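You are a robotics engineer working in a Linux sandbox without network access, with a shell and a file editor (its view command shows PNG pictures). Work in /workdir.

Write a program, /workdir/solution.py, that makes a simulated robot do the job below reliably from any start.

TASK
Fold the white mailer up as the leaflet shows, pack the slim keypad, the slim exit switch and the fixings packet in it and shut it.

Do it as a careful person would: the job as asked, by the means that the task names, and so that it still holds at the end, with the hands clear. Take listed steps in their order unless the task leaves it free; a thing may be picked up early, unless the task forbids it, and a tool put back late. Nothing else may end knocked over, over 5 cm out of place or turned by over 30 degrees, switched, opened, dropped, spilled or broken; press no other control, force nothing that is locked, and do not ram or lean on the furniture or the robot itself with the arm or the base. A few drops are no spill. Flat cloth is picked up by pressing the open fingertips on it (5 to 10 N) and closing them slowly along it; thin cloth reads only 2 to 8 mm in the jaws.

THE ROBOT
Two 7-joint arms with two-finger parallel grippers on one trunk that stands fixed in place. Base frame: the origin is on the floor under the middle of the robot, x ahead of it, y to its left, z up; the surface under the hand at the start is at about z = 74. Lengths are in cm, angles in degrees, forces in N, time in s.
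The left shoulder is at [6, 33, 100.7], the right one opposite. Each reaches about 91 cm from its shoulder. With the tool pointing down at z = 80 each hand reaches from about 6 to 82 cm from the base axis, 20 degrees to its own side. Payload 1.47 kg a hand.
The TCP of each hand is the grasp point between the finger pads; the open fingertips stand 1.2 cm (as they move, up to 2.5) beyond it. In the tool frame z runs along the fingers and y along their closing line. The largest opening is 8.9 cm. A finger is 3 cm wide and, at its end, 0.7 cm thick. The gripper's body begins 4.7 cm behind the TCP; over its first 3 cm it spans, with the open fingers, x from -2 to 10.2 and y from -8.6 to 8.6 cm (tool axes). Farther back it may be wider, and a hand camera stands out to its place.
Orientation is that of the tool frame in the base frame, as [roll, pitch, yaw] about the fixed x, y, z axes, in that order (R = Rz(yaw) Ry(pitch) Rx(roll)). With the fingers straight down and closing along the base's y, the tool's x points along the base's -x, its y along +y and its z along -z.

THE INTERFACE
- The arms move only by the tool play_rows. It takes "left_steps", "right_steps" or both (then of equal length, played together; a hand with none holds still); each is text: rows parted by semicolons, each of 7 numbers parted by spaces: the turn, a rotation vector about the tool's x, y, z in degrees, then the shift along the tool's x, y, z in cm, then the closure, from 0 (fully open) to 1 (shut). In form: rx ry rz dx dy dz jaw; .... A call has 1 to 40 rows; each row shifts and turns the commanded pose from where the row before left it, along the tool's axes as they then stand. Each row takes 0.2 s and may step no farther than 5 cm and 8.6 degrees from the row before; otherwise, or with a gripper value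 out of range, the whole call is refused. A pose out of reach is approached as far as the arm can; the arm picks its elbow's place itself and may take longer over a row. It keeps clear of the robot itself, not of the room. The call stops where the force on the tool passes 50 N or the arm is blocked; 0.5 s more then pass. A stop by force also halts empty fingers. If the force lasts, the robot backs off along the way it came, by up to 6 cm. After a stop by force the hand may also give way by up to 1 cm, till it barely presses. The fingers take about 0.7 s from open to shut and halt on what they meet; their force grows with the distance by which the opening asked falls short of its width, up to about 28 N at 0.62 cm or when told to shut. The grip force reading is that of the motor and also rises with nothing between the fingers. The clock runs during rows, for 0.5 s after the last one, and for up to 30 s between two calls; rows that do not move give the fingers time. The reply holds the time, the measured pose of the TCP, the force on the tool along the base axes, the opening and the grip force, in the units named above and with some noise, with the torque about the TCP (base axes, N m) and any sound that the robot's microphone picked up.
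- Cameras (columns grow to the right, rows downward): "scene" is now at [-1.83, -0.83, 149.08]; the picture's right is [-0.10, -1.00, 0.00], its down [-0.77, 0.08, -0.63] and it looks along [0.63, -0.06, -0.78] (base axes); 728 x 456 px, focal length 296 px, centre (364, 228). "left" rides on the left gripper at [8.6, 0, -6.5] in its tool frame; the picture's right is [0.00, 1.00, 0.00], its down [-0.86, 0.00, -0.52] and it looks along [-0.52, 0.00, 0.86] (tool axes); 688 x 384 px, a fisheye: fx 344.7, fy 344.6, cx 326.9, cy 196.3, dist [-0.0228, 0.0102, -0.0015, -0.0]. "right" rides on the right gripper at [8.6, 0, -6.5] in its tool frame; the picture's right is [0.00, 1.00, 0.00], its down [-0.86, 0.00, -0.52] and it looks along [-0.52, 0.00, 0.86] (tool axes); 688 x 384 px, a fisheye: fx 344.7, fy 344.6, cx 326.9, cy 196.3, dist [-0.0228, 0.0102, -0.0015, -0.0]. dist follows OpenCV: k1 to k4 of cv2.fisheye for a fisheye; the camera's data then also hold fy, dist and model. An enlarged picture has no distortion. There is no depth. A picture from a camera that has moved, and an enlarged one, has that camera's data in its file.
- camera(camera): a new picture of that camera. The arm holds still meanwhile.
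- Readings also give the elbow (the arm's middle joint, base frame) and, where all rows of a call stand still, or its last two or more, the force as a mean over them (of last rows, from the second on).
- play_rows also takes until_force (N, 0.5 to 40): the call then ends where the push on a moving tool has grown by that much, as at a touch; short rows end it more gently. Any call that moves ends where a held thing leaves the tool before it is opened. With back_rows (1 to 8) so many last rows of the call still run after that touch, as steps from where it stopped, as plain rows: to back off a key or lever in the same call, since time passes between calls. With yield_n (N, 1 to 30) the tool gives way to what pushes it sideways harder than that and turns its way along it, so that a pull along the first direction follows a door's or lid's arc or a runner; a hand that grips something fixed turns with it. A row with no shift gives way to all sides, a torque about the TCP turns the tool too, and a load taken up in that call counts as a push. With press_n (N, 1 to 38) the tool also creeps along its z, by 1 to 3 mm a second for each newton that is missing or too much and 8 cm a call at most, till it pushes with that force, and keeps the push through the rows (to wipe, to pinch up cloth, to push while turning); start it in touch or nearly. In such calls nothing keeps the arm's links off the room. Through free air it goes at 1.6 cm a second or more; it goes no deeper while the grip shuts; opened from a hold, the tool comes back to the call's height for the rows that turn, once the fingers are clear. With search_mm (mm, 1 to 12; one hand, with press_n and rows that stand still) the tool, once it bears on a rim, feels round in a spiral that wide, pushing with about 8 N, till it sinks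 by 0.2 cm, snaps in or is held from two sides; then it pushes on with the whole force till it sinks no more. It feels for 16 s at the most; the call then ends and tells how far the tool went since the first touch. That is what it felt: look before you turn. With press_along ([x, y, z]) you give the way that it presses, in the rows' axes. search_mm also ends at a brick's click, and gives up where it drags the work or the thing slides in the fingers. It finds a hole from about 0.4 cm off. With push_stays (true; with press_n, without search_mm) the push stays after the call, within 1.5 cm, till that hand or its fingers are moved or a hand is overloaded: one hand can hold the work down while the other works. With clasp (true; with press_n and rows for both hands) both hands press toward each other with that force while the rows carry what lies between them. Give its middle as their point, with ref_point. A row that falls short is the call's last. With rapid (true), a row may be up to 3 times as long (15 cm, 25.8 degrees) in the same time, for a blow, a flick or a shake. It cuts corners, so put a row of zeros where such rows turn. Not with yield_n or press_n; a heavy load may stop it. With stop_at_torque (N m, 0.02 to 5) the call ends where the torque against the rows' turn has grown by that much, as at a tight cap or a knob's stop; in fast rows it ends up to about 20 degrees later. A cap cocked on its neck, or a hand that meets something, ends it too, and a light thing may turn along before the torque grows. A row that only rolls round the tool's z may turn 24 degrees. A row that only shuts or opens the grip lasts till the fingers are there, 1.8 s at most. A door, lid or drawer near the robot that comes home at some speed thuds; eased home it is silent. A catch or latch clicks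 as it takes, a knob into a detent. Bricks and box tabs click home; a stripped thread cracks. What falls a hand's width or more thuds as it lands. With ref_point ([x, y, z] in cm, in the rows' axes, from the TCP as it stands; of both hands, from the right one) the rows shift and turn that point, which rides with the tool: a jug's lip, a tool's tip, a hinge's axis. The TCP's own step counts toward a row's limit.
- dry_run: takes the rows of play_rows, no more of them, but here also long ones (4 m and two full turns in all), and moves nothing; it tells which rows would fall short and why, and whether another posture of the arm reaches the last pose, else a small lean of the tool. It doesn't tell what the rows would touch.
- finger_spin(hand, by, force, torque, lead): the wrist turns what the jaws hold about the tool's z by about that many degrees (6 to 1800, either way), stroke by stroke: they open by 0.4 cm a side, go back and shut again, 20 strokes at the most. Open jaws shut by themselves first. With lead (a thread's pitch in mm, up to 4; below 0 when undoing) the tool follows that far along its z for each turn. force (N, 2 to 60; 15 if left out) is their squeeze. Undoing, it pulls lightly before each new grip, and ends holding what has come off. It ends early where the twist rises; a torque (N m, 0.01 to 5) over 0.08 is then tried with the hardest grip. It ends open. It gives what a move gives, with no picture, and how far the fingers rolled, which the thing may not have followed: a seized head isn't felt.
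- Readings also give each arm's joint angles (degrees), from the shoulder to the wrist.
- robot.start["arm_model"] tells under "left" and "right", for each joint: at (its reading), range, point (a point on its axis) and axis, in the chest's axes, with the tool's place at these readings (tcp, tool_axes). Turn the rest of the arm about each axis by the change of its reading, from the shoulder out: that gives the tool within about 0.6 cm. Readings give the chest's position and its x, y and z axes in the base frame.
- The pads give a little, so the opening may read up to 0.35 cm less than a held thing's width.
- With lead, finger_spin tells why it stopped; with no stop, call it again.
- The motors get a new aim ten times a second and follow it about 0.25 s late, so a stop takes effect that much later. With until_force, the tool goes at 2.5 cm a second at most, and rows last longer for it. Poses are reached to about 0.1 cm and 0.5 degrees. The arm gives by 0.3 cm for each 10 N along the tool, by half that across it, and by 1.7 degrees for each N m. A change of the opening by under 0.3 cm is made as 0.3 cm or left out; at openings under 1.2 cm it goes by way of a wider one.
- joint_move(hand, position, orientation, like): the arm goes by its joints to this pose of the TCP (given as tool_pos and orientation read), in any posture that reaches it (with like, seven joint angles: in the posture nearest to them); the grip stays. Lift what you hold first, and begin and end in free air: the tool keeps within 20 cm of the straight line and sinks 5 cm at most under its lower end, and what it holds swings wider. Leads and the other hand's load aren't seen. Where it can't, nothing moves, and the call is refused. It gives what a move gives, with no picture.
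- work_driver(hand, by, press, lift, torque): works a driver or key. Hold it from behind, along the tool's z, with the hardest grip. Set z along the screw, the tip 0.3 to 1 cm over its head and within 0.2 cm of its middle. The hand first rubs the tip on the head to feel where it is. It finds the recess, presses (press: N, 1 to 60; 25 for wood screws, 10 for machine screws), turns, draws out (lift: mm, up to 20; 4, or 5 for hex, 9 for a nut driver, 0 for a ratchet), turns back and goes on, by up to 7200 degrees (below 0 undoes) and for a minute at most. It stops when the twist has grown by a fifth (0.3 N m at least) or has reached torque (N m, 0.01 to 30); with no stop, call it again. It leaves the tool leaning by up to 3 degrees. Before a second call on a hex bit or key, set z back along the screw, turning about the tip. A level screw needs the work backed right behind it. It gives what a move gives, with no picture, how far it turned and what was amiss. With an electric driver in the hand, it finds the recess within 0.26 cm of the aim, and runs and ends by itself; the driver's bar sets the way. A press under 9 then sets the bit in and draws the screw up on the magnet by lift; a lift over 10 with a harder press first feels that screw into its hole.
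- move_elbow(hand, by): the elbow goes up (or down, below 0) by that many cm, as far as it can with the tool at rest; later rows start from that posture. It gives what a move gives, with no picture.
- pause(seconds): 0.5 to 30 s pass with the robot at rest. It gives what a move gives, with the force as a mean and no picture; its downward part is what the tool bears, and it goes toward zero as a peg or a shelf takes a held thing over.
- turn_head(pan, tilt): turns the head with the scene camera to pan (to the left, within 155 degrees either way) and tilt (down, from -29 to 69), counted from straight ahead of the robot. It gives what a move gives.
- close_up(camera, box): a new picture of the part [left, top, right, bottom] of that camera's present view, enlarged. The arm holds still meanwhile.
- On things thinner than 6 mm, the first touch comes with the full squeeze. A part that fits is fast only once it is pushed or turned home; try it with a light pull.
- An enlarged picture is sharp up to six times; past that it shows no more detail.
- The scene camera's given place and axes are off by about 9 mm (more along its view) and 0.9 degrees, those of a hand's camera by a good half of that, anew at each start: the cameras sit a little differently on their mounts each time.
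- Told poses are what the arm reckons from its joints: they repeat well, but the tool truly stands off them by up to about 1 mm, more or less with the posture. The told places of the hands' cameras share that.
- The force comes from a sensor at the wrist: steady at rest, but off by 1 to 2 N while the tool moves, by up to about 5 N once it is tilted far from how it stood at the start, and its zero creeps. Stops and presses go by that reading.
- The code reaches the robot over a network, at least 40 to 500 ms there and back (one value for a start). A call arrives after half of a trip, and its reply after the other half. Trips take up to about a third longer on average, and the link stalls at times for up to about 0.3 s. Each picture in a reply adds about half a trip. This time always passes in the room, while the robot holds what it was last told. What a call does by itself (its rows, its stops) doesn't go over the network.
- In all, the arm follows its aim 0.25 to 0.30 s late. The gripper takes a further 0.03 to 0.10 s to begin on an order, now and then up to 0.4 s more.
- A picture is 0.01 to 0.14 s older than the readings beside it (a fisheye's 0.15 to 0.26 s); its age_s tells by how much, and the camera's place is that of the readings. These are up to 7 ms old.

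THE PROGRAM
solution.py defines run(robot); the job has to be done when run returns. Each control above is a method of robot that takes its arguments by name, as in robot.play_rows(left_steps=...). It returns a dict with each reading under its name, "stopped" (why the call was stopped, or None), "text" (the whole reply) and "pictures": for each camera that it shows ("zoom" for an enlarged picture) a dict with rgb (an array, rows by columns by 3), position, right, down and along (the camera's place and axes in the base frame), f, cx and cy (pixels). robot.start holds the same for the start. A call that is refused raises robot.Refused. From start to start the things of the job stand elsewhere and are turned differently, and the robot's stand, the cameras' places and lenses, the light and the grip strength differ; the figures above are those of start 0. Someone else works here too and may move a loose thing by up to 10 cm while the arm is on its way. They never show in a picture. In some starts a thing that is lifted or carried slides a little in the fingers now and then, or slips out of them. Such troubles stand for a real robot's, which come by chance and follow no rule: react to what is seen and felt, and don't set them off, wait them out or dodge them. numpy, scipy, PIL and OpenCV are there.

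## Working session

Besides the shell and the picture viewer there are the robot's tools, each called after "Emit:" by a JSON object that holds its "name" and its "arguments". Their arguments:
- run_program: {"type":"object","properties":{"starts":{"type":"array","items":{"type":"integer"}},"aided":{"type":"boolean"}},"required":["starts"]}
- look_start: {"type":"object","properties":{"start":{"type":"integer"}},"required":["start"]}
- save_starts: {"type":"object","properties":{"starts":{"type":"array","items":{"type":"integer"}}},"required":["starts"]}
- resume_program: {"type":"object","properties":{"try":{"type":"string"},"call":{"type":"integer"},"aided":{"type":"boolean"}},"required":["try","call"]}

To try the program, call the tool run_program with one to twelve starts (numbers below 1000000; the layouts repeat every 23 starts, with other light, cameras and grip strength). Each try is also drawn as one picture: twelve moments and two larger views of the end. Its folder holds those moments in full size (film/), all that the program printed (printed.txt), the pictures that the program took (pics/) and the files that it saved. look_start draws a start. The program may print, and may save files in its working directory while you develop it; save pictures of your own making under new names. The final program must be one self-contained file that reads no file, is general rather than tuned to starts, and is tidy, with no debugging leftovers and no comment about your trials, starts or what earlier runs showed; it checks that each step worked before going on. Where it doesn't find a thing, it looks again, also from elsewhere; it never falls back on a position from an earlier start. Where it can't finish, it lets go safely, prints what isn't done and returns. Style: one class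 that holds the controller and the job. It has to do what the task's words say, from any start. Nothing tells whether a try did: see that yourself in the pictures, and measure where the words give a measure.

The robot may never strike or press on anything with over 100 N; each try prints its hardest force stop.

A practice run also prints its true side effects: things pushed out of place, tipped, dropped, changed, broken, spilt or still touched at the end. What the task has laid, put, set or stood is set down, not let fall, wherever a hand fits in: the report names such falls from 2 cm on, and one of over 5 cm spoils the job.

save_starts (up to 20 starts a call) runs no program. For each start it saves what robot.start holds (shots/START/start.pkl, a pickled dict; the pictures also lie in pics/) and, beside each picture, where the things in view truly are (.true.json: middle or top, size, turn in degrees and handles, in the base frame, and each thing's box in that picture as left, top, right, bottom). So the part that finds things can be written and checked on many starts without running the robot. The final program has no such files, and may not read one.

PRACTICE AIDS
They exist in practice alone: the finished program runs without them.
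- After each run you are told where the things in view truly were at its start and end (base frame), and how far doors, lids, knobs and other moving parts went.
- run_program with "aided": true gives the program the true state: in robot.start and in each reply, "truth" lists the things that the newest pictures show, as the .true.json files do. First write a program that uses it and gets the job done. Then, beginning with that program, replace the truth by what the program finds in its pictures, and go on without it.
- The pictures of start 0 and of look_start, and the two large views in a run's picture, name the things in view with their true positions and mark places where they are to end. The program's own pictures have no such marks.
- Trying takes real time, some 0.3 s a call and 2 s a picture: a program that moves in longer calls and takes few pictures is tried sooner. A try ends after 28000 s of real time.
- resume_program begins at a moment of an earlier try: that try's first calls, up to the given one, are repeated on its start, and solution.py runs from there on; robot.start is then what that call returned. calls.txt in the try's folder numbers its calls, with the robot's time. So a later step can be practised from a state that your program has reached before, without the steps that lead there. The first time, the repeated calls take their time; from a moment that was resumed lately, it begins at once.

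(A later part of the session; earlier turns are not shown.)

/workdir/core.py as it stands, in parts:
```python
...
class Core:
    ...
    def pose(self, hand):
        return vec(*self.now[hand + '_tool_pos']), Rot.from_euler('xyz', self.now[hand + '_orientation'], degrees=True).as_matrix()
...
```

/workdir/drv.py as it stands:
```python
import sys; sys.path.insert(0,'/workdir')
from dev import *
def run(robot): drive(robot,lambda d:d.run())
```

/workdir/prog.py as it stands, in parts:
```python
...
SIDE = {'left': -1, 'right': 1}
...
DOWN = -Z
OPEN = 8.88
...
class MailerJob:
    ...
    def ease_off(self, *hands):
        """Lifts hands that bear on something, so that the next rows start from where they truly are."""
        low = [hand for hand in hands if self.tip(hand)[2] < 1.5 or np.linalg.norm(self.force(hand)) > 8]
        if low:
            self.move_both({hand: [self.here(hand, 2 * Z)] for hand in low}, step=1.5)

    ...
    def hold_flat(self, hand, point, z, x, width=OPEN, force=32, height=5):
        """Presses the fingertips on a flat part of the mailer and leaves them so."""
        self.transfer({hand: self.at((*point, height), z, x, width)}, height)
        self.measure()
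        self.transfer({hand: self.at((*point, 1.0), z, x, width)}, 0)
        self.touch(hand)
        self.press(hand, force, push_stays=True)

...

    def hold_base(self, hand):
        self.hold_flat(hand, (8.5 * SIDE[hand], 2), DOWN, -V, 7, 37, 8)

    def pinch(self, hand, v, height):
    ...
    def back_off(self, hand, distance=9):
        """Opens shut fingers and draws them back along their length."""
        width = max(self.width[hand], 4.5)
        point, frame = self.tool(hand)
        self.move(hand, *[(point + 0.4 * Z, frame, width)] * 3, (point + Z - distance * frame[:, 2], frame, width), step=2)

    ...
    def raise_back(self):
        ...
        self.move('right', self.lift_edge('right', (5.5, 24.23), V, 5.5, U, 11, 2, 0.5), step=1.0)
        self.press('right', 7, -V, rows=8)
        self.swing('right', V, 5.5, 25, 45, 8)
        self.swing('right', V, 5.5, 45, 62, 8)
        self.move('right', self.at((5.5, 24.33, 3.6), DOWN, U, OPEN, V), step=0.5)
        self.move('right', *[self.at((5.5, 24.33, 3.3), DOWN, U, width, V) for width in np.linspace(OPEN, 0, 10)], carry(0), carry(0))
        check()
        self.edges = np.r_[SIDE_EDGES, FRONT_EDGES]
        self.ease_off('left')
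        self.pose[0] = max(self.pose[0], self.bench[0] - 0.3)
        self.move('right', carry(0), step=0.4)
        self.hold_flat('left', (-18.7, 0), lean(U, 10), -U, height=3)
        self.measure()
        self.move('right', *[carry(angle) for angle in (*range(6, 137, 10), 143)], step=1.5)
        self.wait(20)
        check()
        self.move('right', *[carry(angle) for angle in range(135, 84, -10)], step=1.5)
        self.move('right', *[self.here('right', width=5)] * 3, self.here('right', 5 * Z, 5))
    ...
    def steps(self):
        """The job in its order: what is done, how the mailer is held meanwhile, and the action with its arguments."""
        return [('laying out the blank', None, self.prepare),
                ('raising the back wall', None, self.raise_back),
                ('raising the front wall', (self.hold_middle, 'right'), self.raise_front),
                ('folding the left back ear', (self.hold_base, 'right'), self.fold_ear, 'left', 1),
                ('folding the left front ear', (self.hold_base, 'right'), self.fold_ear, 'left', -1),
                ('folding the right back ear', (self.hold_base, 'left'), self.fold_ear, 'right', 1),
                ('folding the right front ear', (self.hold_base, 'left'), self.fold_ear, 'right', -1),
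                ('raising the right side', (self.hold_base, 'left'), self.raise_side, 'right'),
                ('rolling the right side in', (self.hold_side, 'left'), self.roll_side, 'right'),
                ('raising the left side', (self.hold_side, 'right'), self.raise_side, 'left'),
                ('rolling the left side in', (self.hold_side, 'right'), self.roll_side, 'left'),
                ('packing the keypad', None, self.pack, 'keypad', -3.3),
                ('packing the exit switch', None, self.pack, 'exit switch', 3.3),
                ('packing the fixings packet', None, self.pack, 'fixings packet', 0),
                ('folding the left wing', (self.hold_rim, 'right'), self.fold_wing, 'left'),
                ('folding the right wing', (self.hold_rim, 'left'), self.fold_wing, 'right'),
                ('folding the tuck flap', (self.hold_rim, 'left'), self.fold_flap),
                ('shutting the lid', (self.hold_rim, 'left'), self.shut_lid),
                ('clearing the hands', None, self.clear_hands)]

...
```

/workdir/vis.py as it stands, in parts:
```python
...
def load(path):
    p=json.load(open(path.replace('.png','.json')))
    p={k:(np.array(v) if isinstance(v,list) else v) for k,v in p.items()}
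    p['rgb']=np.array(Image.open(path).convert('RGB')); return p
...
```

```bash
cd /workdir && python - <<'E'
from PIL import Image
ims=[Image.open('/workdir/runs/064_start61/pics/%s_zoom.png'%n).convert('RGB').crop((300,120,640,420)).resize((680,600),Image.LANCZOS) for n in ('198','211')]
o=Image.new('RGB',(1360,600));o.paste(ims[0],(0,0));o.paste(ims[1],(680,0));o.save('pics/s.png')
E
sed -n '/^19[0-9] /p;/^20[0-9] /p' runs/064_start61/log.txt | cut -c1-140 | head -18
```

```text
191 t441 hold_flat/transfer:440 R[8.5 1.8 1.0] F[0.0 -0.6 0.0] w7.00 g0 M 48.0 -7.0 -92.6 BW=79 FW=78 |  q9 20 12 129 -8 32 -150
192 t442 hold_flat/touch:416 R[8.4 1.8 0.4] F[0.4 -0.7 0.5] w7.00 g0 M 48.0 -7.0 -92.6 BW=79 FW=78 |  q10 21 12 129 -8 31 -149
193 t444 hold_flat/press:423 R[8.4 1.8 0.3] F[3.0 -12.6 31.4] w7.60 g16 M 48.2 -6.9 -92.6 BW=79 FW=78 |  q10 22 12 128 -9 31 -148
194 t445 fold_ear:883 L[-20.0 -3.2 9.9] F[0.0 -0.1 0.2] w0.00 g23 M 48.2 -6.9 -92.6 BW=79 FW=78 |  q-130 -42 121 112 -109 -73 -47
196 t447 fold_ear:887 L[-14.2 9.7 1.7] F[-0.4 -0.3 0.1] w0.00 g22 M 48.2 -6.9 -92.6 BW=79 FW=78 |  q-160 -78 142 57 -90 -85 -36
197 t453 fold_ear:890 L[-6.6 2.0 1.5] F[-0.2 -0.5 0.4] w0.00 g23 M 48.2 -7.0 -92.7 BW=76 FW=78 LBE=142 |  q-107 -53 120 104 -102 -46 -26
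198 t462 fold_ear/wait:341 L[-6.5 1.8 1.5] F[-0.4 -0.2 0.3] w0.00 g23 R[8.6 2.3 -2.1] F[1.5 2.2 10.1] w7.69 g2 M 48.3 -6.9 -93.8 BW=75 FW=78
199 t464 fold_ear:892 L[-6.5 -1.0 1.6] F[-0.3 -0.0 0.1] w0.00 g22 M 48.3 -6.9 -93.8 BW=75 FW=78 LBE=83 |  q-102 -49 119 111 -101 -43 -28
200 t465 fold_ear:893 L[-7.5 -1.0 9.6] F[-0.1 0.2 0.0] w0.00 g22 M 48.3 -6.9 -93.8 BW=75 FW=78 LBE=83 |  q-97 -44 110 107 -112 -50 -18
201 t467 pinch/transfer:440 L[-10.1 1.9 8.5] F[-0.1 -0.1 0.5] w4.48 g0 M 48.3 -6.9 -93.8 BW=75 LBE=83 |  q-121 -68 112 62 -120 -82 1
202 t470 fold_ear/pinch:753 L[-10.0 1.9 4.5] F[-0.1 0.1 0.3] w4.48 g0 M 48.3 -6.9 -93.8 BW=75 LBE=83 |  q-120 -70 113 64 -118 -79 -0
203 t473 fold_ear/pinch:755 L[-9.9 1.9 3.5] F[2.6 -0.9 0.3] w0.32 g25 M 48.3 -6.8 -93.6 BW=75 |  q-120 -71 114 65 -118 -78 -1
204 t475 fold_ear/back_off:791 L[-10.0 1.9 9.6] F[-0.3 -0.1 0.1] w4.48 g0 M 48.3 -6.8 -93.6 BW=75 LBE=83 |  q-121 -67 112 60 -120 -84 2
206 t477 fold_ear/transfer:440 L[-13.7 -9.7 1.6] F[-0.1 0.4 0.4] w0.00 g22 M 48.3 -6.8 -93.6 BW=75 FW=78 |  q-87 -46 110 122 -120 -44 -17
207 t483 fold_ear:890 L[-6.2 -3.1 1.6] F[-0.9 0.3 0.3] w0.00 g22 M 49.0 -6.7 -97.8 BW=75 FW=81 LBE=83 LFE=159 |  q-125 -66 127 72 -114 -76 -
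208 t492 fold_ear/wait:341 L[-6.2 -3.1 1.6] F[-0.2 0.5 0.3] w0.00 g23 R[8.7 2.0 -2.2] F[1.9 -0.3 9.0] w7.72 g3 M 49.0 -6.7 -97.8 BW=75 FW=81
209 t493 fold_ear:892 L[-6.3 -0.4 1.6] F[0.4 0.4 0.2] w0.00 g23 M 49.0 -6.7 -97.8 BW=75 FW=81 LBE=83 LFE=130 |  q-131 -72 127 58 -112 -81 -5
```

View /workdir/pics/s.png

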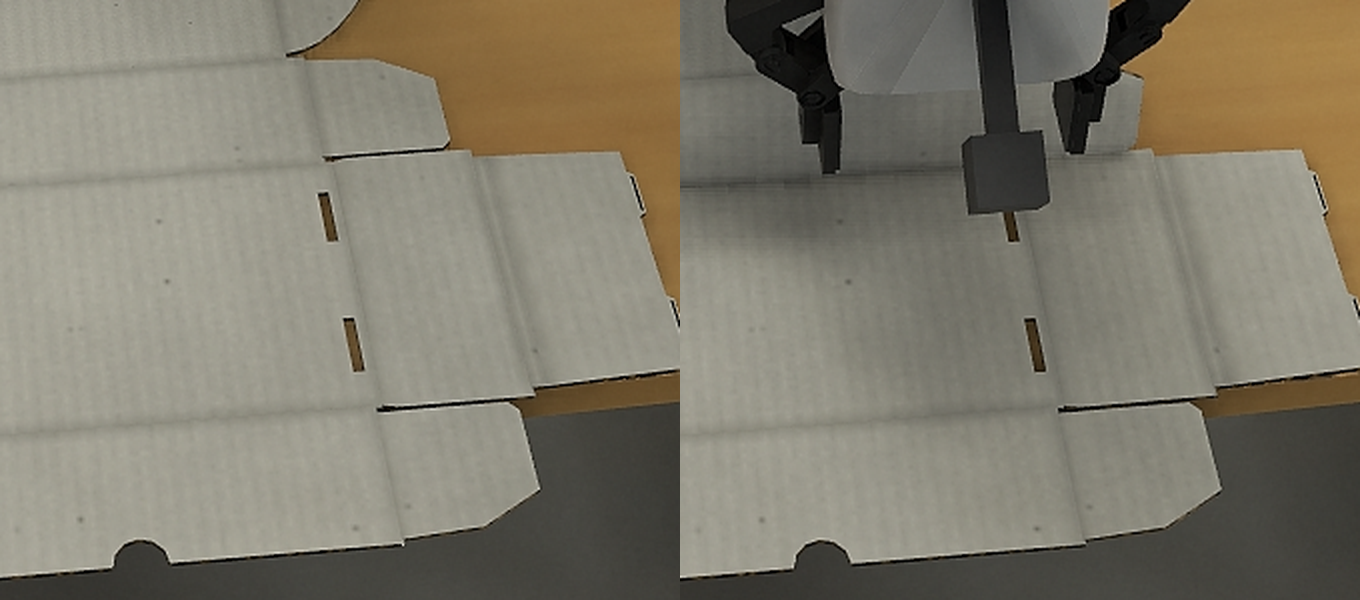

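```bash
cd /workdir && python - <<'E'
import pickle
from PIL import Image
P=pickle.load(open('runs/064_start61/pics.pkl','rb'))
ims=[Image.fromarray(p[2]['rgb']).crop((280,120,620,420)).resize((680,600),Image.LANCZOS) for p in P if p[0] in (195,205)]
o=Image.new('RGB',(1360,600));o.paste(ims[0],(0,0));o.paste(ims[1],(680,0));o.save('pics/s.png')
E
```

```text
(no output)
```

View /workdir/pics/s.png

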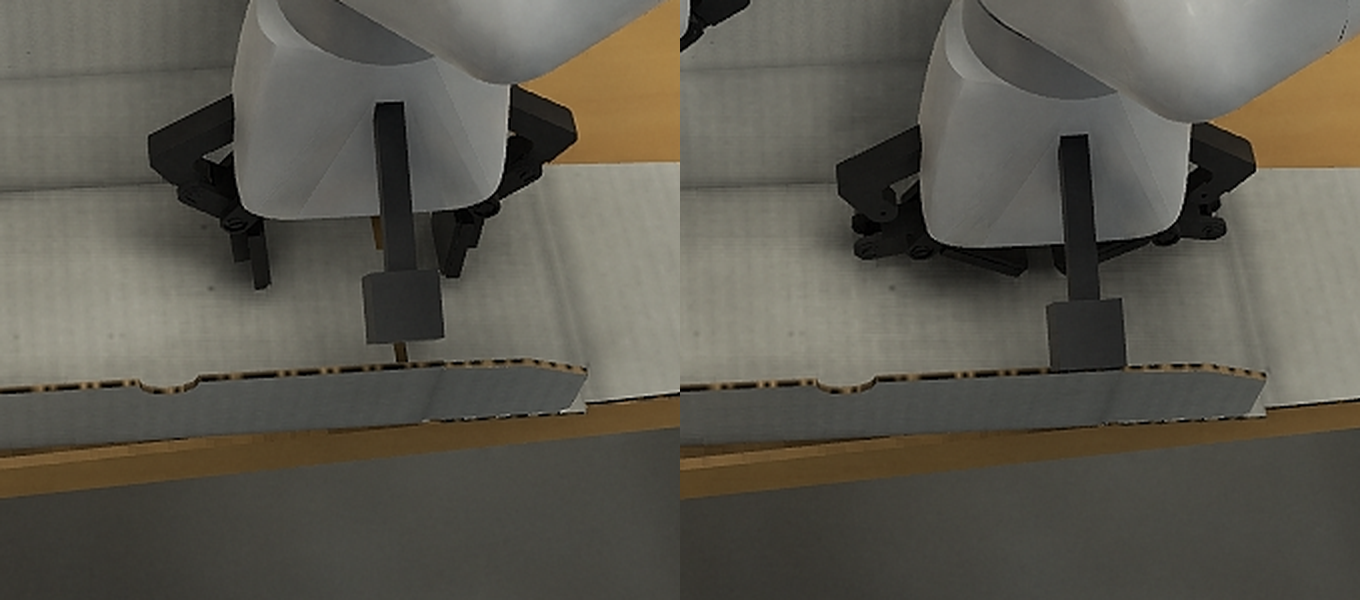

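```bash
cd /workdir && python - <<'E'
s=open('prog.py').read()
s=s.replace("""    def hold_base(self, hand):
        self.hold_flat(hand, (8.5 * SIDE[hand], 2), DOWN, -V, 7, 37, 8)
""","""    def hold_end(self, hand):
        self.hold_flat(hand, (9 * SIDE[hand], 2), DOWN, -V, OPEN, 37, 8)

    def hold_astride(self, hand):
        \"\"\"Holds the base astride the folded ears, with the fingers drawn in so far that the palm clears them.\"\"\"
        self.hold_flat(hand, (8.5 * SIDE[hand], 2), DOWN, -V, 7, 37, 8)
""")
s=s.replace("(self.hold_base, 'right')","(self.hold_end, 'right')").replace("(self.hold_base, 'left')","(self.hold_astride, 'left')")
s=s.replace("""        self.ease_off('left')
        self.pose[0]""","""        self.back_off('left', 3)
        self.pose[0]""")
open('prog.py','w').write(s)
E
diff prog_v6.py prog.py | grep "^>" ; cp drv.py solution.py
```

```text
>     def hold_end(self, hand):
>         self.hold_flat(hand, (9 * SIDE[hand], 2), DOWN, -V, OPEN, 37, 8)
> 
>     def hold_astride(self, hand):
>         """Holds the base astride the folded ears, with the fingers drawn in so far that the palm clears them."""
>         self.back_off('left', 3)
>                 ('folding the left back ear', (self.hold_end, 'right'), self.fold_ear, 'left', 1),
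>                 ('folding the left front ear', (self.hold_end, 'right'), self.fold_ear, 'left', -1),
>                 ('folding the right back ear', (self.hold_astride, 'left'), self.fold_ear, 'right', 1),
>                 ('folding the right front ear', (self.hold_astride, 'left'), self.fold_ear, 'right', -1),
>                 ('raising the right side', (self.hold_astride, 'left'), self.raise_side, 'right'),
```

Emit:
{"name": "run_program", "arguments": {"starts": [151,153,75,76,77,94], "aided": true}}

```text
start 151: the program ran to its end; ended at 1035 s after 415 calls; force stops 0; side effects: none; picture: runs/071_start151/film.png
truly, at the start (base frame, cm): white mailer middle [56.5, 3.9, 74.1], turned -113.0 degrees; slim keypad middle [66.9, 39.4, 74.8], turned 9.0 degrees; white mailer inside top [56.9, 3.8, 74.3], turned -113.0 degrees; slim exit switch middle [52.6, -28.5, 74.8], turned -33.0 degrees; fixings packet middle [76.0, -23.6, 74.8], turned 97.0 degrees; white mailer right inner wall middle [48.8, -14.6, 74.1], turned to 0.0 degrees (shut 90.0, open 0.0); white mailer right wall top middle [50.1, -11.6, 74.1], turned to 0.0 degrees (shut 90.0, open 0.0); white mailer right outer wall middle [51.4, -8.4, 74.1], turned to 0.0 degrees (shut 90.0, open 0.0); white mailer right front ear middle [43.3, -4.3, 74.1], turned to -0.0 degrees (shut 90.0, open 0.0); white mailer right back ear middle [60.0, -11.3, 74.1], turned to 0.0 degrees (shut 90.0, open 0.0); white mailer left front ear middle [53.0, 19.2, 74.1], turned to -0.0 degrees (shut 90.0, open 0.0); white mailer front wall middle [48.0, 7.5, 74.1], turned to 0.0 degrees (shut 90.0, open 0.0); white mailer right lid wing middle [69.1, -13.7, 74.1], turned to 0.0 degrees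 (shut 90.0, open 0.0); white mailer back wall middle [65.0, 0.4, 74.1], turned to -0.0 degrees (shut 90.0, open 0.0); white mailer left outer wall middle [61.7, 16.3, 74.1], turned to 0.0 degrees (shut 90.0, open 0.0); white mailer left wall top middle [62.9, 19.5, 74.1], turned to 0.0 degrees (shut 90.0, open 0.0)
truly, at the end (base frame, cm): white mailer middle [49.2, -6.7, 74.1], turned -93.0 degrees; slim keypad middle [49.9, -1.1, 75.1], turned -92.0 degrees; white mailer right wall top middle [48.6, -16.7, 80.2], turned to 93.5 degrees (shut 90.0, open 0.0); white mailer right lid wing middle [48.7, -15.9, 77.8], turned to 89.0 degrees (shut 90.0, open 0.0); white mailer right outer wall middle [48.6, -17.0, 77.2], turned to 89.6 degrees (shut 90.0, open 0.0); white mailer right inner wall middle [48.7, -16.3, 77.2], turned to 85.8 degrees (shut 90.0, open 0.0); white mailer right back ear middle [52.0, -16.9, 77.0], turned to 89.6 degrees (shut 90.0, open 0.0); white mailer lid middle [49.2, -6.7, 80.1], turned to 90.6 degrees (shut 90.0, open 0.0); white mailer left wall top middle [49.7, 3.3, 80.2], turned to 93.4 degrees (shut 90.0, open 0.0); white mailer front wall middle [43.0, -6.4, 77.2], turned to 89.1 degrees (shut 90.0, open 0.0); white mailer tuck flap middle [43.3, -6.4, 77.2], turned to 89.0 degrees (shut 90.0, open 0.0); white mailer left outer wall middle [49.7, 3.6, 77.2], turned to 89.6 degrees (shut 90.0, open 0.0); white mailer back wall middle [55.3, -7.0, 77.2], turned to 91.2 degrees (shut 90.0, open 0.0); white mailer left lid wing middle [49.7, 2.5, 77.8], turned to 89.0 degrees (shut 90.0, open 0.0); white mailer left inner wall middle [49.7, 2.9, 77.2], turned to 85.9 degrees (shut 90.0, open 0.0)
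truly, parts that move: white mailer right inner wall turns from 90 (shut) to 0 (open) degrees: 0 at the start, 0 to 100.1 on the way, 85.8 at the end; white mailer right wall top turns from 90 (shut) to 0 (open) degrees: 0 at the start, 0 to 99.1 on the way, 93.5 at the end; white mailer right outer wall turns from 90 (shut) to 0 (open) degrees: 0 at the start, 0 to 90.4 on the way, 89.6 at the end; white mailer right front ear turns from 90 (shut) to 0 (open) degrees: -0 at the start, -0 to 145.4 on the way, 89.5 at the end; white mailer right back ear turns from 90 (shut) to 0 (open) degrees: 0 at the start, -1.2 to 140.8 on the way, 89.6 at the end; white mailer left front ear turns from 90 (shut) to 0 (open) degrees: -0 at the start, -0 to 144.8 on the way, 89.5 at the end; white mailer front wall turns from 90 (shut) to 0 (open) degrees: 0 at the start, 0 to 131.2 on the way, 89.1 at the end; white mailer right lid wing turns from 90 (shut) to 0 (open) degrees: 0 at the start, -1.5 to 148.5 on the way, 89 at the end
The mailer is folded, packed and shut.

start 153: the program ran to its end; ended at 1081 s after 417 calls; force stops 0; side effects: none; picture: runs/071_start153/film.png
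truly, at the start (base frame, cm): white mailer middle [56.8, -1.1, 74.1], turned -119.0 degrees; slim keypad middle [69.3, 35.6, 74.8], turned 148.0 degrees; white mailer inside top [57.2, -1.3, 74.3], turned -119.0 degrees; slim exit switch middle [68.1, -32.3, 74.8], turned 52.0 degrees; fixings packet middle [54.1, -36.7, 74.8], turned 67.0 degrees; white mailer right inner wall middle [47.2, -18.8, 74.1], turned to 0.0 degrees (shut 90.0, open 0.0); white mailer right wall top middle [48.8, -15.9, 74.1], turned to 0.0 degrees (shut 90.0, open 0.0); white mailer right back ear middle [58.7, -16.7, 74.1], turned to 0.0 degrees (shut 90.0, open 0.0); white mailer right outer wall middle [50.4, -12.9, 74.1], turned to 0.0 degrees (shut 90.0, open 0.0); white mailer right lid wing middle [67.4, -20.0, 74.1], turned to 0.0 degrees (shut 90.0, open 0.0); white mailer right front ear middle [42.8, -8.0, 74.1], turned to -0.0 degrees (shut 90.0, open 0.0); white mailer left front ear middle [55.0, 14.4, 74.1], turned to -0.0 degrees (shut 90.0, open 0.0); white mailer back wall middle [64.9, -5.6, 74.1], turned to -0.0 degrees (shut 90.0, open 0.0); white mailer front wall middle [48.8, 3.3, 74.1], turned to 0.0 degrees (shut 90.0, open 0.0); white mailer lid middle [72.8, -9.9, 74.1], turned to -0.0 degrees (shut 90.0, open 0.0); white mailer left outer wall middle [63.3, 10.6, 74.1], turned to 0.0 degrees (shut 90.0, open 0.0)
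truly, at the end (base frame, cm): white mailer middle [49.3, -6.7, 74.1], turned -93.0 degrees; slim keypad middle [50.1, -1.0, 75.1], turned 86.0 degrees; white mailer right wall top middle [48.8, -16.7, 80.2], turned to 92.4 degrees (shut 90.0, open 0.0); white mailer right lid wing middle [48.8, -15.9, 77.8], turned to 89.0 degrees (shut 90.0, open 0.0); white mailer right outer wall middle [48.7, -17.0, 77.2], turned to 89.6 degrees (shut 90.0, open 0.0); white mailer right inner wall middle [48.8, -16.3, 77.2], turned to 86.9 degrees (shut 90.0, open 0.0); white mailer right back ear middle [52.1, -16.9, 77.0], turned to 89.6 degrees (shut 90.0, open 0.0); white mailer lid middle [49.4, -6.7, 80.0], turned to 90.8 degrees (shut 90.0, open 0.0); white mailer left wall top middle [49.9, 3.3, 80.2], turned to 92.8 degrees (shut 90.0, open 0.0); white mailer front wall middle [43.1, -6.3, 77.2], turned to 89.1 degrees (shut 90.0, open 0.0); white mailer tuck flap middle [43.4, -6.3, 77.1], turned to 88.8 degrees (shut 90.0, open 0.0); white mailer left outer wall middle [49.9, 3.6, 77.2], turned to 89.6 degrees (shut 90.0, open 0.0); white mailer back wall middle [55.4, -7.0, 77.2], turned to 91.2 degrees (shut 90.0, open 0.0); white mailer left lid wing middle [49.9, 2.5, 77.8], turned to 89.0 degrees (shut 90.0, open 0.0); white mailer left inner wall middle [49.9, 2.9, 77.2], turned to 86.5 degrees (shut 90.0, open 0.0)
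truly, parts that move: white mailer right inner wall turns from 90 (shut) to 0 (open) degrees: 0 at the start, 0 to 109.3 on the way, 86.9 at the end; white mailer right wall top turns from 90 (shut) to 0 (open) degrees: 0 at the start, 0 to 98.6 on the way, 92.4 at the end; white mailer right back ear turns from 90 (shut) to 0 (open) degrees: 0 at the start, -1.2 to 141 on the way, 89.6 at the end; white mailer right outer wall turns from 90 (shut) to 0 (open) degrees: 0 at the start, 0 to 90.4 on the way, 89.6 at the end; white mailer right lid wing turns from 90 (shut) to 0 (open) degrees: 0 at the start, -1.4 to 148.7 on the way, 89 at the end; white mailer right front ear turns from 90 (shut) to 0 (open) degrees: -0 at the start, -0 to 144.4 on the way, 89.5 at the end; white mailer left front ear turns from 90 (shut) to 0 (open) degrees: -0 at the start, -0 to 145.3 on the way, 89.8 at the end; white mailer back wall turns from 90 (shut) to 0 (open) degrees: -0 at the start, -0 to 128.6 on the way, 91.2 at the end
The mailer is folded, packed and shut.

start 75: the program ran to its end; ended at 1039 s after 432 calls; force stops 0; side effects: none; picture: runs/071_start75/film.png
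truly, at the start (base frame, cm): white mailer middle [50.9, -9.3, 74.1], turned -79.0 degrees; slim keypad middle [55.9, 27.7, 74.8], turned -167.0 degrees; white mailer inside top [51.3, -9.2, 74.3], turned -79.0 degrees; slim exit switch middle [50.7, -37.0, 74.8], turned 119.0 degrees; fixings packet middle [77.4, -32.4, 74.8], turned -166.0 degrees; white mailer right front ear middle [44.4, -23.5, 74.1], turned to -0.0 degrees (shut 90.0, open 0.0); white mailer right inner wall middle [54.7, -29.0, 74.1], turned to 0.0 degrees (shut 90.0, open 0.0); white mailer right wall top middle [54.1, -25.8, 74.1], turned to 0.0 degrees (shut 90.0, open 0.0); white mailer right outer wall middle [53.5, -22.4, 74.1], turned to 0.0 degrees (shut 90.0, open 0.0); white mailer left front ear middle [39.6, 1.5, 74.1], turned to -0.0 degrees (shut 90.0, open 0.0); white mailer front wall middle [41.9, -11.0, 74.1], turned to 0.0 degrees (shut 90.0, open 0.0); white mailer left wall top middle [47.7, 7.2, 74.1], turned to 0.0 degrees (shut 90.0, open 0.0); white mailer left outer wall middle [48.4, 3.9, 74.1], turned to 0.0 degrees (shut 90.0, open 0.0); white mailer left inner wall middle [47.1, 10.5, 74.1], turned to 0.0 degrees (shut 90.0, open 0.0); white mailer right back ear middle [62.2, -20.1, 74.1], turned to 0.0 degrees (shut 90.0, open 0.0); white mailer left back ear middle [57.4, 4.9, 74.1], turned to 0.0 degrees (shut 90.0, open 0.0)
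truly, at the end (base frame, cm): white mailer middle [45.2, -7.4, 74.1], turned -90.0 degrees; slim keypad middle [45.5, -1.4, 75.1], turned 90.0 degrees; white mailer right wall top middle [45.2, -17.4, 80.2], turned to 93.0 degrees (shut 90.0, open 0.0); white mailer right lid wing middle [45.2, -16.6, 77.8], turned to 89.0 degrees (shut 90.0, open 0.0); white mailer right outer wall middle [45.2, -17.7, 77.2], turned to 89.6 degrees (shut 90.0, open 0.0); white mailer right inner wall middle [45.2, -17.0, 77.2], turned to 86.3 degrees (shut 90.0, open 0.0); white mailer right back ear middle [48.5, -17.4, 77.0], turned to 89.6 degrees (shut 90.0, open 0.0); white mailer lid middle [45.2, -7.4, 80.1], turned to 90.6 degrees (shut 90.0, open 0.0); white mailer tuck flap middle [39.3, -7.4, 77.2], turned to 89.1 degrees (shut 90.0, open 0.0); white mailer front wall middle [39.0, -7.4, 77.2], turned to 89.1 degrees (shut 90.0, open 0.0); white mailer left wall top middle [45.1, 2.6, 80.2], turned to 92.9 degrees (shut 90.0, open 0.0); white mailer left outer wall middle [45.1, 3.0, 77.2], turned to 89.6 degrees (shut 90.0, open 0.0); white mailer back wall middle [51.2, -7.4, 77.2], turned to 91.2 degrees (shut 90.0, open 0.0); white mailer left lid wing middle [45.1, 1.9, 77.8], turned to 89.0 degrees (shut 90.0, open 0.0); white mailer left inner wall middle [45.1, 2.3, 77.2], turned to 86.4 degrees (shut 90.0, open 0.0)
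truly, parts that move: white mailer right front ear turns from 90 (shut) to 0 (open) degrees: -0 at the start, -0 to 144.8 on the way, 89.5 at the end; white mailer right inner wall turns from 90 (shut) to 0 (open) degrees: 0 at the start, 0 to 108.4 on the way, 86.3 at the end; white mailer right wall top turns from 90 (shut) to 0 (open) degrees: 0 at the start, 0 to 99 on the way, 93 at the end; white mailer right outer wall turns from 90 (shut) to 0 (open) degrees: 0 at the start, 0 to 90.4 on the way, 89.6 at the end; white mailer left front ear turns from 90 (shut) to 0 (open) degrees: -0 at the start, -0 to 143.5 on the way, 89.7 at the end; white mailer front wall turns from 90 (shut) to 0 (open) degrees: 0 at the start, 0 to 131.8 on the way, 89.1 at the end; white mailer left wall top turns from 90 (shut) to 0 (open) degrees: 0 at the start, -0.3 to 99.5 on the way, 92.9 at the end; white mailer left outer wall turns from 90 (shut) to 0 (open) degrees: 0 at the start, -1.8 to 90.5 on the way, 89.6 at the end
Setback in packing the fixings packet: the fingers came down on the fixings packet.
The mailer is folded, packed and shut.

start 76: the program ran to its end; ended at 1228 s after 489 calls; force stops 0; side effects: none; picture: runs/071_start76/film.png
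truly, at the start (base frame, cm): white mailer middle [49.7, 6.0, 74.1], turned -99.0 degrees; slim keypad middle [55.3, 40.3, 74.8], turned 38.0 degrees; white mailer inside top [50.1, 5.9, 74.3], turned -99.0 degrees; slim exit switch middle [56.6, -19.0, 74.8], turned -27.0 degrees; fixings packet middle [71.9, -17.5, 74.8], turned -33.0 degrees; white mailer right inner wall middle [46.7, -13.9, 74.1], turned to 0.0 degrees (shut 90.0, open 0.0); white mailer right wall top middle [47.2, -10.6, 74.1], turned to 0.0 degrees (shut 90.0, open 0.0); white mailer right outer wall middle [47.7, -7.2, 74.1], turned to 0.0 degrees (shut 90.0, open 0.0); white mailer left front ear middle [42.7, 20.0, 74.1], turned to -0.0 degrees (shut 90.0, open 0.0); white mailer right back ear middle [56.8, -8.0, 74.1], turned to 0.0 degrees (shut 90.0, open 0.0); white mailer right front ear middle [38.8, -5.2, 74.1], turned to -0.0 degrees (shut 90.0, open 0.0); white mailer left outer wall middle [51.7, 19.2, 74.1], turned to 0.0 degrees (shut 90.0, open 0.0); white mailer left wall top middle [52.3, 22.6, 74.1], turned to 0.0 degrees (shut 90.0, open 0.0); white mailer left inner wall middle [52.8, 25.9, 74.1], turned to 0.0 degrees (shut 90.0, open 0.0); white mailer front wall middle [40.7, 7.4, 74.1], turned to 0.0 degrees (shut 90.0, open 0.0); white mailer right lid wing middle [66.1, -8.1, 74.1], turned to 0.0 degrees (shut 90.0, open 0.0)
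truly, at the end (base frame, cm): white mailer middle [44.3, -7.2, 74.1], turned -91.0 degrees; slim keypad middle [45.0, -1.7, 75.1], turned -92.0 degrees; white mailer right wall top middle [44.2, -17.2, 80.3], turned to 87.2 degrees (shut 90.0, open 0.0); white mailer right lid wing middle [44.1, -16.4, 77.8], turned to 89.0 degrees (shut 90.0, open 0.0); white mailer right outer wall middle [44.2, -17.5, 77.2], turned to 89.6 degrees (shut 90.0, open 0.0); white mailer right inner wall middle [44.2, -16.8, 77.3], turned to 92.1 degrees (shut 90.0, open 0.0); white mailer right back ear middle [47.5, -17.2, 77.0], turned to 89.6 degrees (shut 90.0, open 0.0); white mailer lid middle [44.4, -7.2, 80.1], turned to 90.3 degrees (shut 90.0, open 0.0); white mailer left wall top middle [44.5, 2.8, 80.2], turned to 92.8 degrees (shut 90.0, open 0.0); white mailer tuck flap middle [38.4, -7.1, 77.2], turned to 89.3 degrees (shut 90.0, open 0.0); white mailer front wall middle [38.2, -7.1, 77.2], turned to 89.1 degrees (shut 90.0, open 0.0); white mailer left outer wall middle [44.5, 3.2, 77.2], turned to 89.6 degrees (shut 90.0, open 0.0); white mailer left lid wing middle [44.5, 2.1, 77.8], turned to 89.0 degrees (shut 90.0, open 0.0); white mailer back wall middle [50.4, -7.3, 77.2], turned to 91.2 degrees (shut 90.0, open 0.0); white mailer left inner wall middle [44.5, 2.5, 77.2], turned to 86.6 degrees (shut 90.0, open 0.0)
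truly, parts that move: white mailer right inner wall turns from 90 (shut) to 0 (open) degrees: 0 at the start, 0 to 111.6 on the way, 92.1 at the end; white mailer right wall top turns from 90 (shut) to 0 (open) degrees: 0 at the start, 0 to 92.9 on the way, 87.2 at the end; white mailer right outer wall turns from 90 (shut) to 0 (open) degrees: 0 at the start, 0 to 90.4 on the way, 89.6 at the end; white mailer left front ear turns from 90 (shut) to 0 (open) degrees: -0 at the start, -0 to 146.4 on the way, 89.5 at the end; white mailer right back ear turns from 90 (shut) to 0 (open) degrees: 0 at the start, -1.2 to 140.1 on the way, 89.6 at the end; white mailer right front ear turns from 90 (shut) to 0 (open) degrees: -0 at the start, -0 to 142.6 on the way, 89.5 at the end; white mailer left outer wall turns from 90 (shut) to 0 (open) degrees: 0 at the start, -2.4 to 90.5 on the way, 89.6 at the end; white mailer left wall top turns from 90 (shut) to 0 (open) degrees: 0 at the start, -0.2 to 99.4 on the way, 92.8 at the end
Setback in laying out the blank: the thing has slipped from the fingers.
Setback in rolling the right side in: the tabs have not clicked home.
The mailer is folded, packed and shut.

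start 77: the program ran to its end; ended at 1013 s after 408 calls; force stops 0; side effects: none; picture: runs/071_start77/film.png
truly, at the start (base frame, cm): white mailer middle [58.8, -4.0, 74.1], turned -85.0 degrees; slim keypad middle [57.7, 45.0, 74.8], turned 20.0 degrees; white mailer inside top [59.2, -4.0, 74.3], turned -85.0 degrees; slim exit switch middle [73.6, -20.8, 74.8], turned 169.0 degrees; fixings packet middle [72.9, -31.4, 74.8], turned 156.0 degrees; white mailer left front ear middle [48.7, 7.9, 74.1], turned to -0.0 degrees (shut 90.0, open 0.0); white mailer left inner wall middle [57.1, 16.0, 74.1], turned to 0.0 degrees (shut 90.0, open 0.0); white mailer left wall top middle [57.4, 12.7, 74.1], turned to 0.0 degrees (shut 90.0, open 0.0); white mailer left outer wall middle [57.6, 9.3, 74.1], turned to 0.0 degrees (shut 90.0, open 0.0); white mailer front wall middle [49.6, -4.8, 74.1], turned to 0.0 degrees (shut 90.0, open 0.0); white mailer left back ear middle [66.7, 9.4, 74.1], turned to 0.0 degrees (shut 90.0, open 0.0)
truly, at the end (base frame, cm): white mailer middle [44.7, -8.3, 74.1], turned -90.0 degrees; slim keypad middle [45.2, -2.0, 75.1], turned -91.0 degrees; white mailer right wall top middle [44.6, -18.4, 80.2], turned to 92.3 degrees (shut 90.0, open 0.0); white mailer right lid wing middle [44.6, -17.6, 77.8], turned to 89.0 degrees (shut 90.0, open 0.0); white mailer right outer wall middle [44.6, -18.7, 77.2], turned to 89.6 degrees (shut 90.0, open 0.0); white mailer right inner wall middle [44.6, -18.0, 77.2], turned to 87.0 degrees (shut 90.0, open 0.0); white mailer right back ear middle [48.0, -18.4, 77.0], turned to 89.6 degrees (shut 90.0, open 0.0); white mailer lid middle [44.7, -8.3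, 80.0], turned to 90.8 degrees (shut 90.0, open 0.0); white mailer left wall top middle [44.7, 1.7, 80.2], turned to 92.8 degrees (shut 90.0, open 0.0); white mailer front wall middle [38.5, -8.3, 77.2], turned to 89.2 degrees (shut 90.0, open 0.0); white mailer tuck flap middle [38.8, -8.3, 77.1], turned to 88.8 degrees (shut 90.0, open 0.0); white mailer back wall middle [50.7, -8.4, 77.2], turned to 91.2 degrees (shut 90.0, open 0.0); white mailer left outer wall middle [44.7, 2.0, 77.2], turned to 89.6 degrees (shut 90.0, open 0.0); white mailer left lid wing middle [44.7, 0.9, 77.8], turned to 89.0 degrees (shut 90.0, open 0.0); white mailer left inner wall middle [44.7, 1.3, 77.2], turned to 86.5 degrees (shut 90.0, open 0.0)
truly, parts that move: white mailer left front ear turns from 90 (shut) to 0 (open) degrees: -0 at the start, -0 to 144.4 on the way, 89.7 at the end; white mailer left inner wall turns from 90 (shut) to 0 (open) degrees: 0 at the start, 0 to 109.1 on the way, 86.5 at the end; white mailer left wall top turns from 90 (shut) to 0 (open) degrees: 0 at the start, -0.1 to 99.1 on the way, 92.8 at the end; white mailer left outer wall turns from 90 (shut) to 0 (open) degrees: 0 at the start, -3.4 to 90.4 on the way, 89.6 at the end; white mailer front wall turns from 90 (shut) to 0 (open) degrees: 0 at the start, 0 to 131.3 on the way, 89.2 at the end; white mailer left back ear turns from 90 (shut) to 0 (open) degrees: 0 at the start, -3.8 to 142.3 on the way, 89.7 at the end; white mailer right front ear turns from 90 (shut) to 0 (open) degrees: -0 at the start, -0 to 143.9 on the way, 89.5 at the end; white mailer right inner wall turns from 90 (shut) to 0 (open) degrees: 0 at the start, 0 to 109.9 on the way, 87 at the end
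The mailer is folded, packed and shut.

start 94: the program ran to its end; ended at 1107 s after 455 calls; force stops 0; side effects: none; picture: runs/071_start94/film.png
truly, at the start (base frame, cm): white mailer middle [69.4, 21.3, 74.1], turned 83.0 degrees; slim keypad middle [61.7, 49.1, 74.8], turned 101.0 degrees; white mailer inside top [69.0, 21.4, 74.3], turned 83.0 degrees; slim exit switch middle [79.6, -13.9, 74.8], turned 72.0 degrees; fixings packet middle [53.3, -27.4, 74.8], turned -59.0 degrees; white mailer tuck flap middle [42.6, 24.4, 74.1], turned to -0.0 degrees (shut 90.0, open 0.0); white mailer lid middle [51.2, 23.4, 74.1], turned to -0.0 degrees (shut 90.0, open 0.0); white mailer right lid wing middle [52.4, 34.8, 74.1], turned to 0.0 degrees (shut 90.0, open 0.0); white mailer left lid wing middle [49.8, 12.0, 74.1], turned to 0.0 degrees (shut 90.0, open 0.0); white mailer left back ear middle [58.9, 9.7, 74.1], turned to 0.0 degrees (shut 90.0, open 0.0); white mailer left inner wall middle [67.1, 1.3, 74.1], turned to 0.0 degrees (shut 90.0, open 0.0); white mailer back wall middle [60.2, 22.4, 74.1], turned to -0.0 degrees (shut 90.0, open 0.0); white mailer right back ear middle [61.8, 35.0, 74.1], turned to 0.0 degrees (shut 90.0, open 0.0); white mailer left wall top middle [67.4, 4.6, 74.1], turned to 0.0 degrees (shut 90.0, open 0.0); white mailer left outer wall middle [67.8, 8.0, 74.1], turned to 0.0 degrees (shut 90.0, open 0.0)
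truly, at the end (base frame, cm): white mailer middle [44.7, -7.5, 74.1], turned -89.0 degrees; slim keypad middle [45.2, -1.3, 75.1], turned 90.0 degrees; white mailer right wall top middle [44.9, -17.5, 80.3], turned to 90.3 degrees (shut 90.0, open 0.0); white mailer right lid wing middle [44.8, -16.7, 77.8], turned to 89.0 degrees (shut 90.0, open 0.0); white mailer right outer wall middle [44.9, -17.8, 77.2], turned to 89.6 degrees (shut 90.0, open 0.0); white mailer right inner wall middle [44.8, -17.1, 77.2], turned to 89.0 degrees (shut 90.0, open 0.0); white mailer right back ear middle [48.2, -17.5, 77.0], turned to 89.6 degrees (shut 90.0, open 0.0); white mailer lid middle [44.8, -7.5, 80.0], turned to 90.8 degrees (shut 90.0, open 0.0); white mailer left wall top middle [44.6, 2.5, 80.2], turned to 92.9 degrees (shut 90.0, open 0.0); white mailer front wall middle [38.6, -7.6, 77.2], turned to 89.1 degrees (shut 90.0, open 0.0); white mailer tuck flap middle [38.9, -7.6, 77.1], turned to 88.9 degrees (shut 90.0, open 0.0); white mailer left outer wall middle [44.6, 2.9, 77.2], turned to 89.6 degrees (shut 90.0, open 0.0); white mailer back wall middle [50.8, -7.4, 77.2], turned to 91.2 degrees (shut 90.0, open 0.0); white mailer left lid wing middle [44.6, 1.7, 77.8], turned to 89.0 degrees (shut 90.0, open 0.0); white mailer left inner wall middle [44.6, 2.1, 77.2], turned to 86.4 degrees (shut 90.0, open 0.0)
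truly, parts that move: white mailer tuck flap turns from 90 (shut) to 0 (open) degrees: -0 at the start, -54.8 to 139.1 on the way, 88.9 at the end; white mailer lid turns from 90 (shut) to 0 (open) degrees: -0 at the start, -56.1 to 91 on the way, 90.8 at the end; white mailer right lid wing turns from 90 (shut) to 0 (open) degrees: 0 at the start, -1.5 to 149.6 on the way, 89 at the end; white mailer left lid wing turns from 90 (shut) to 0 (open) degrees: 0 at the start, 0 to 150.6 on the way, 89 at the end; white mailer left back ear turns from 90 (shut) to 0 (open) degrees: 0 at the start, -4.2 to 142.5 on the way, 89.6 at the end; white mailer left inner wall turns from 90 (shut) to 0 (open) degrees: 0 at the start, 0 to 108.4 on the way, 86.4 at the end; white mailer back wall turns from 90 (shut) to 0 (open) degrees: -0 at the start, -0 to 128.2 on the way, 91.2 at the end; white mailer right back ear turns from 90 (shut) to 0 (open) degrees: 0 at the start, -1.2 to 140.3 on the way, 89.6 at the end
The mailer is folded, packed and shut.
```

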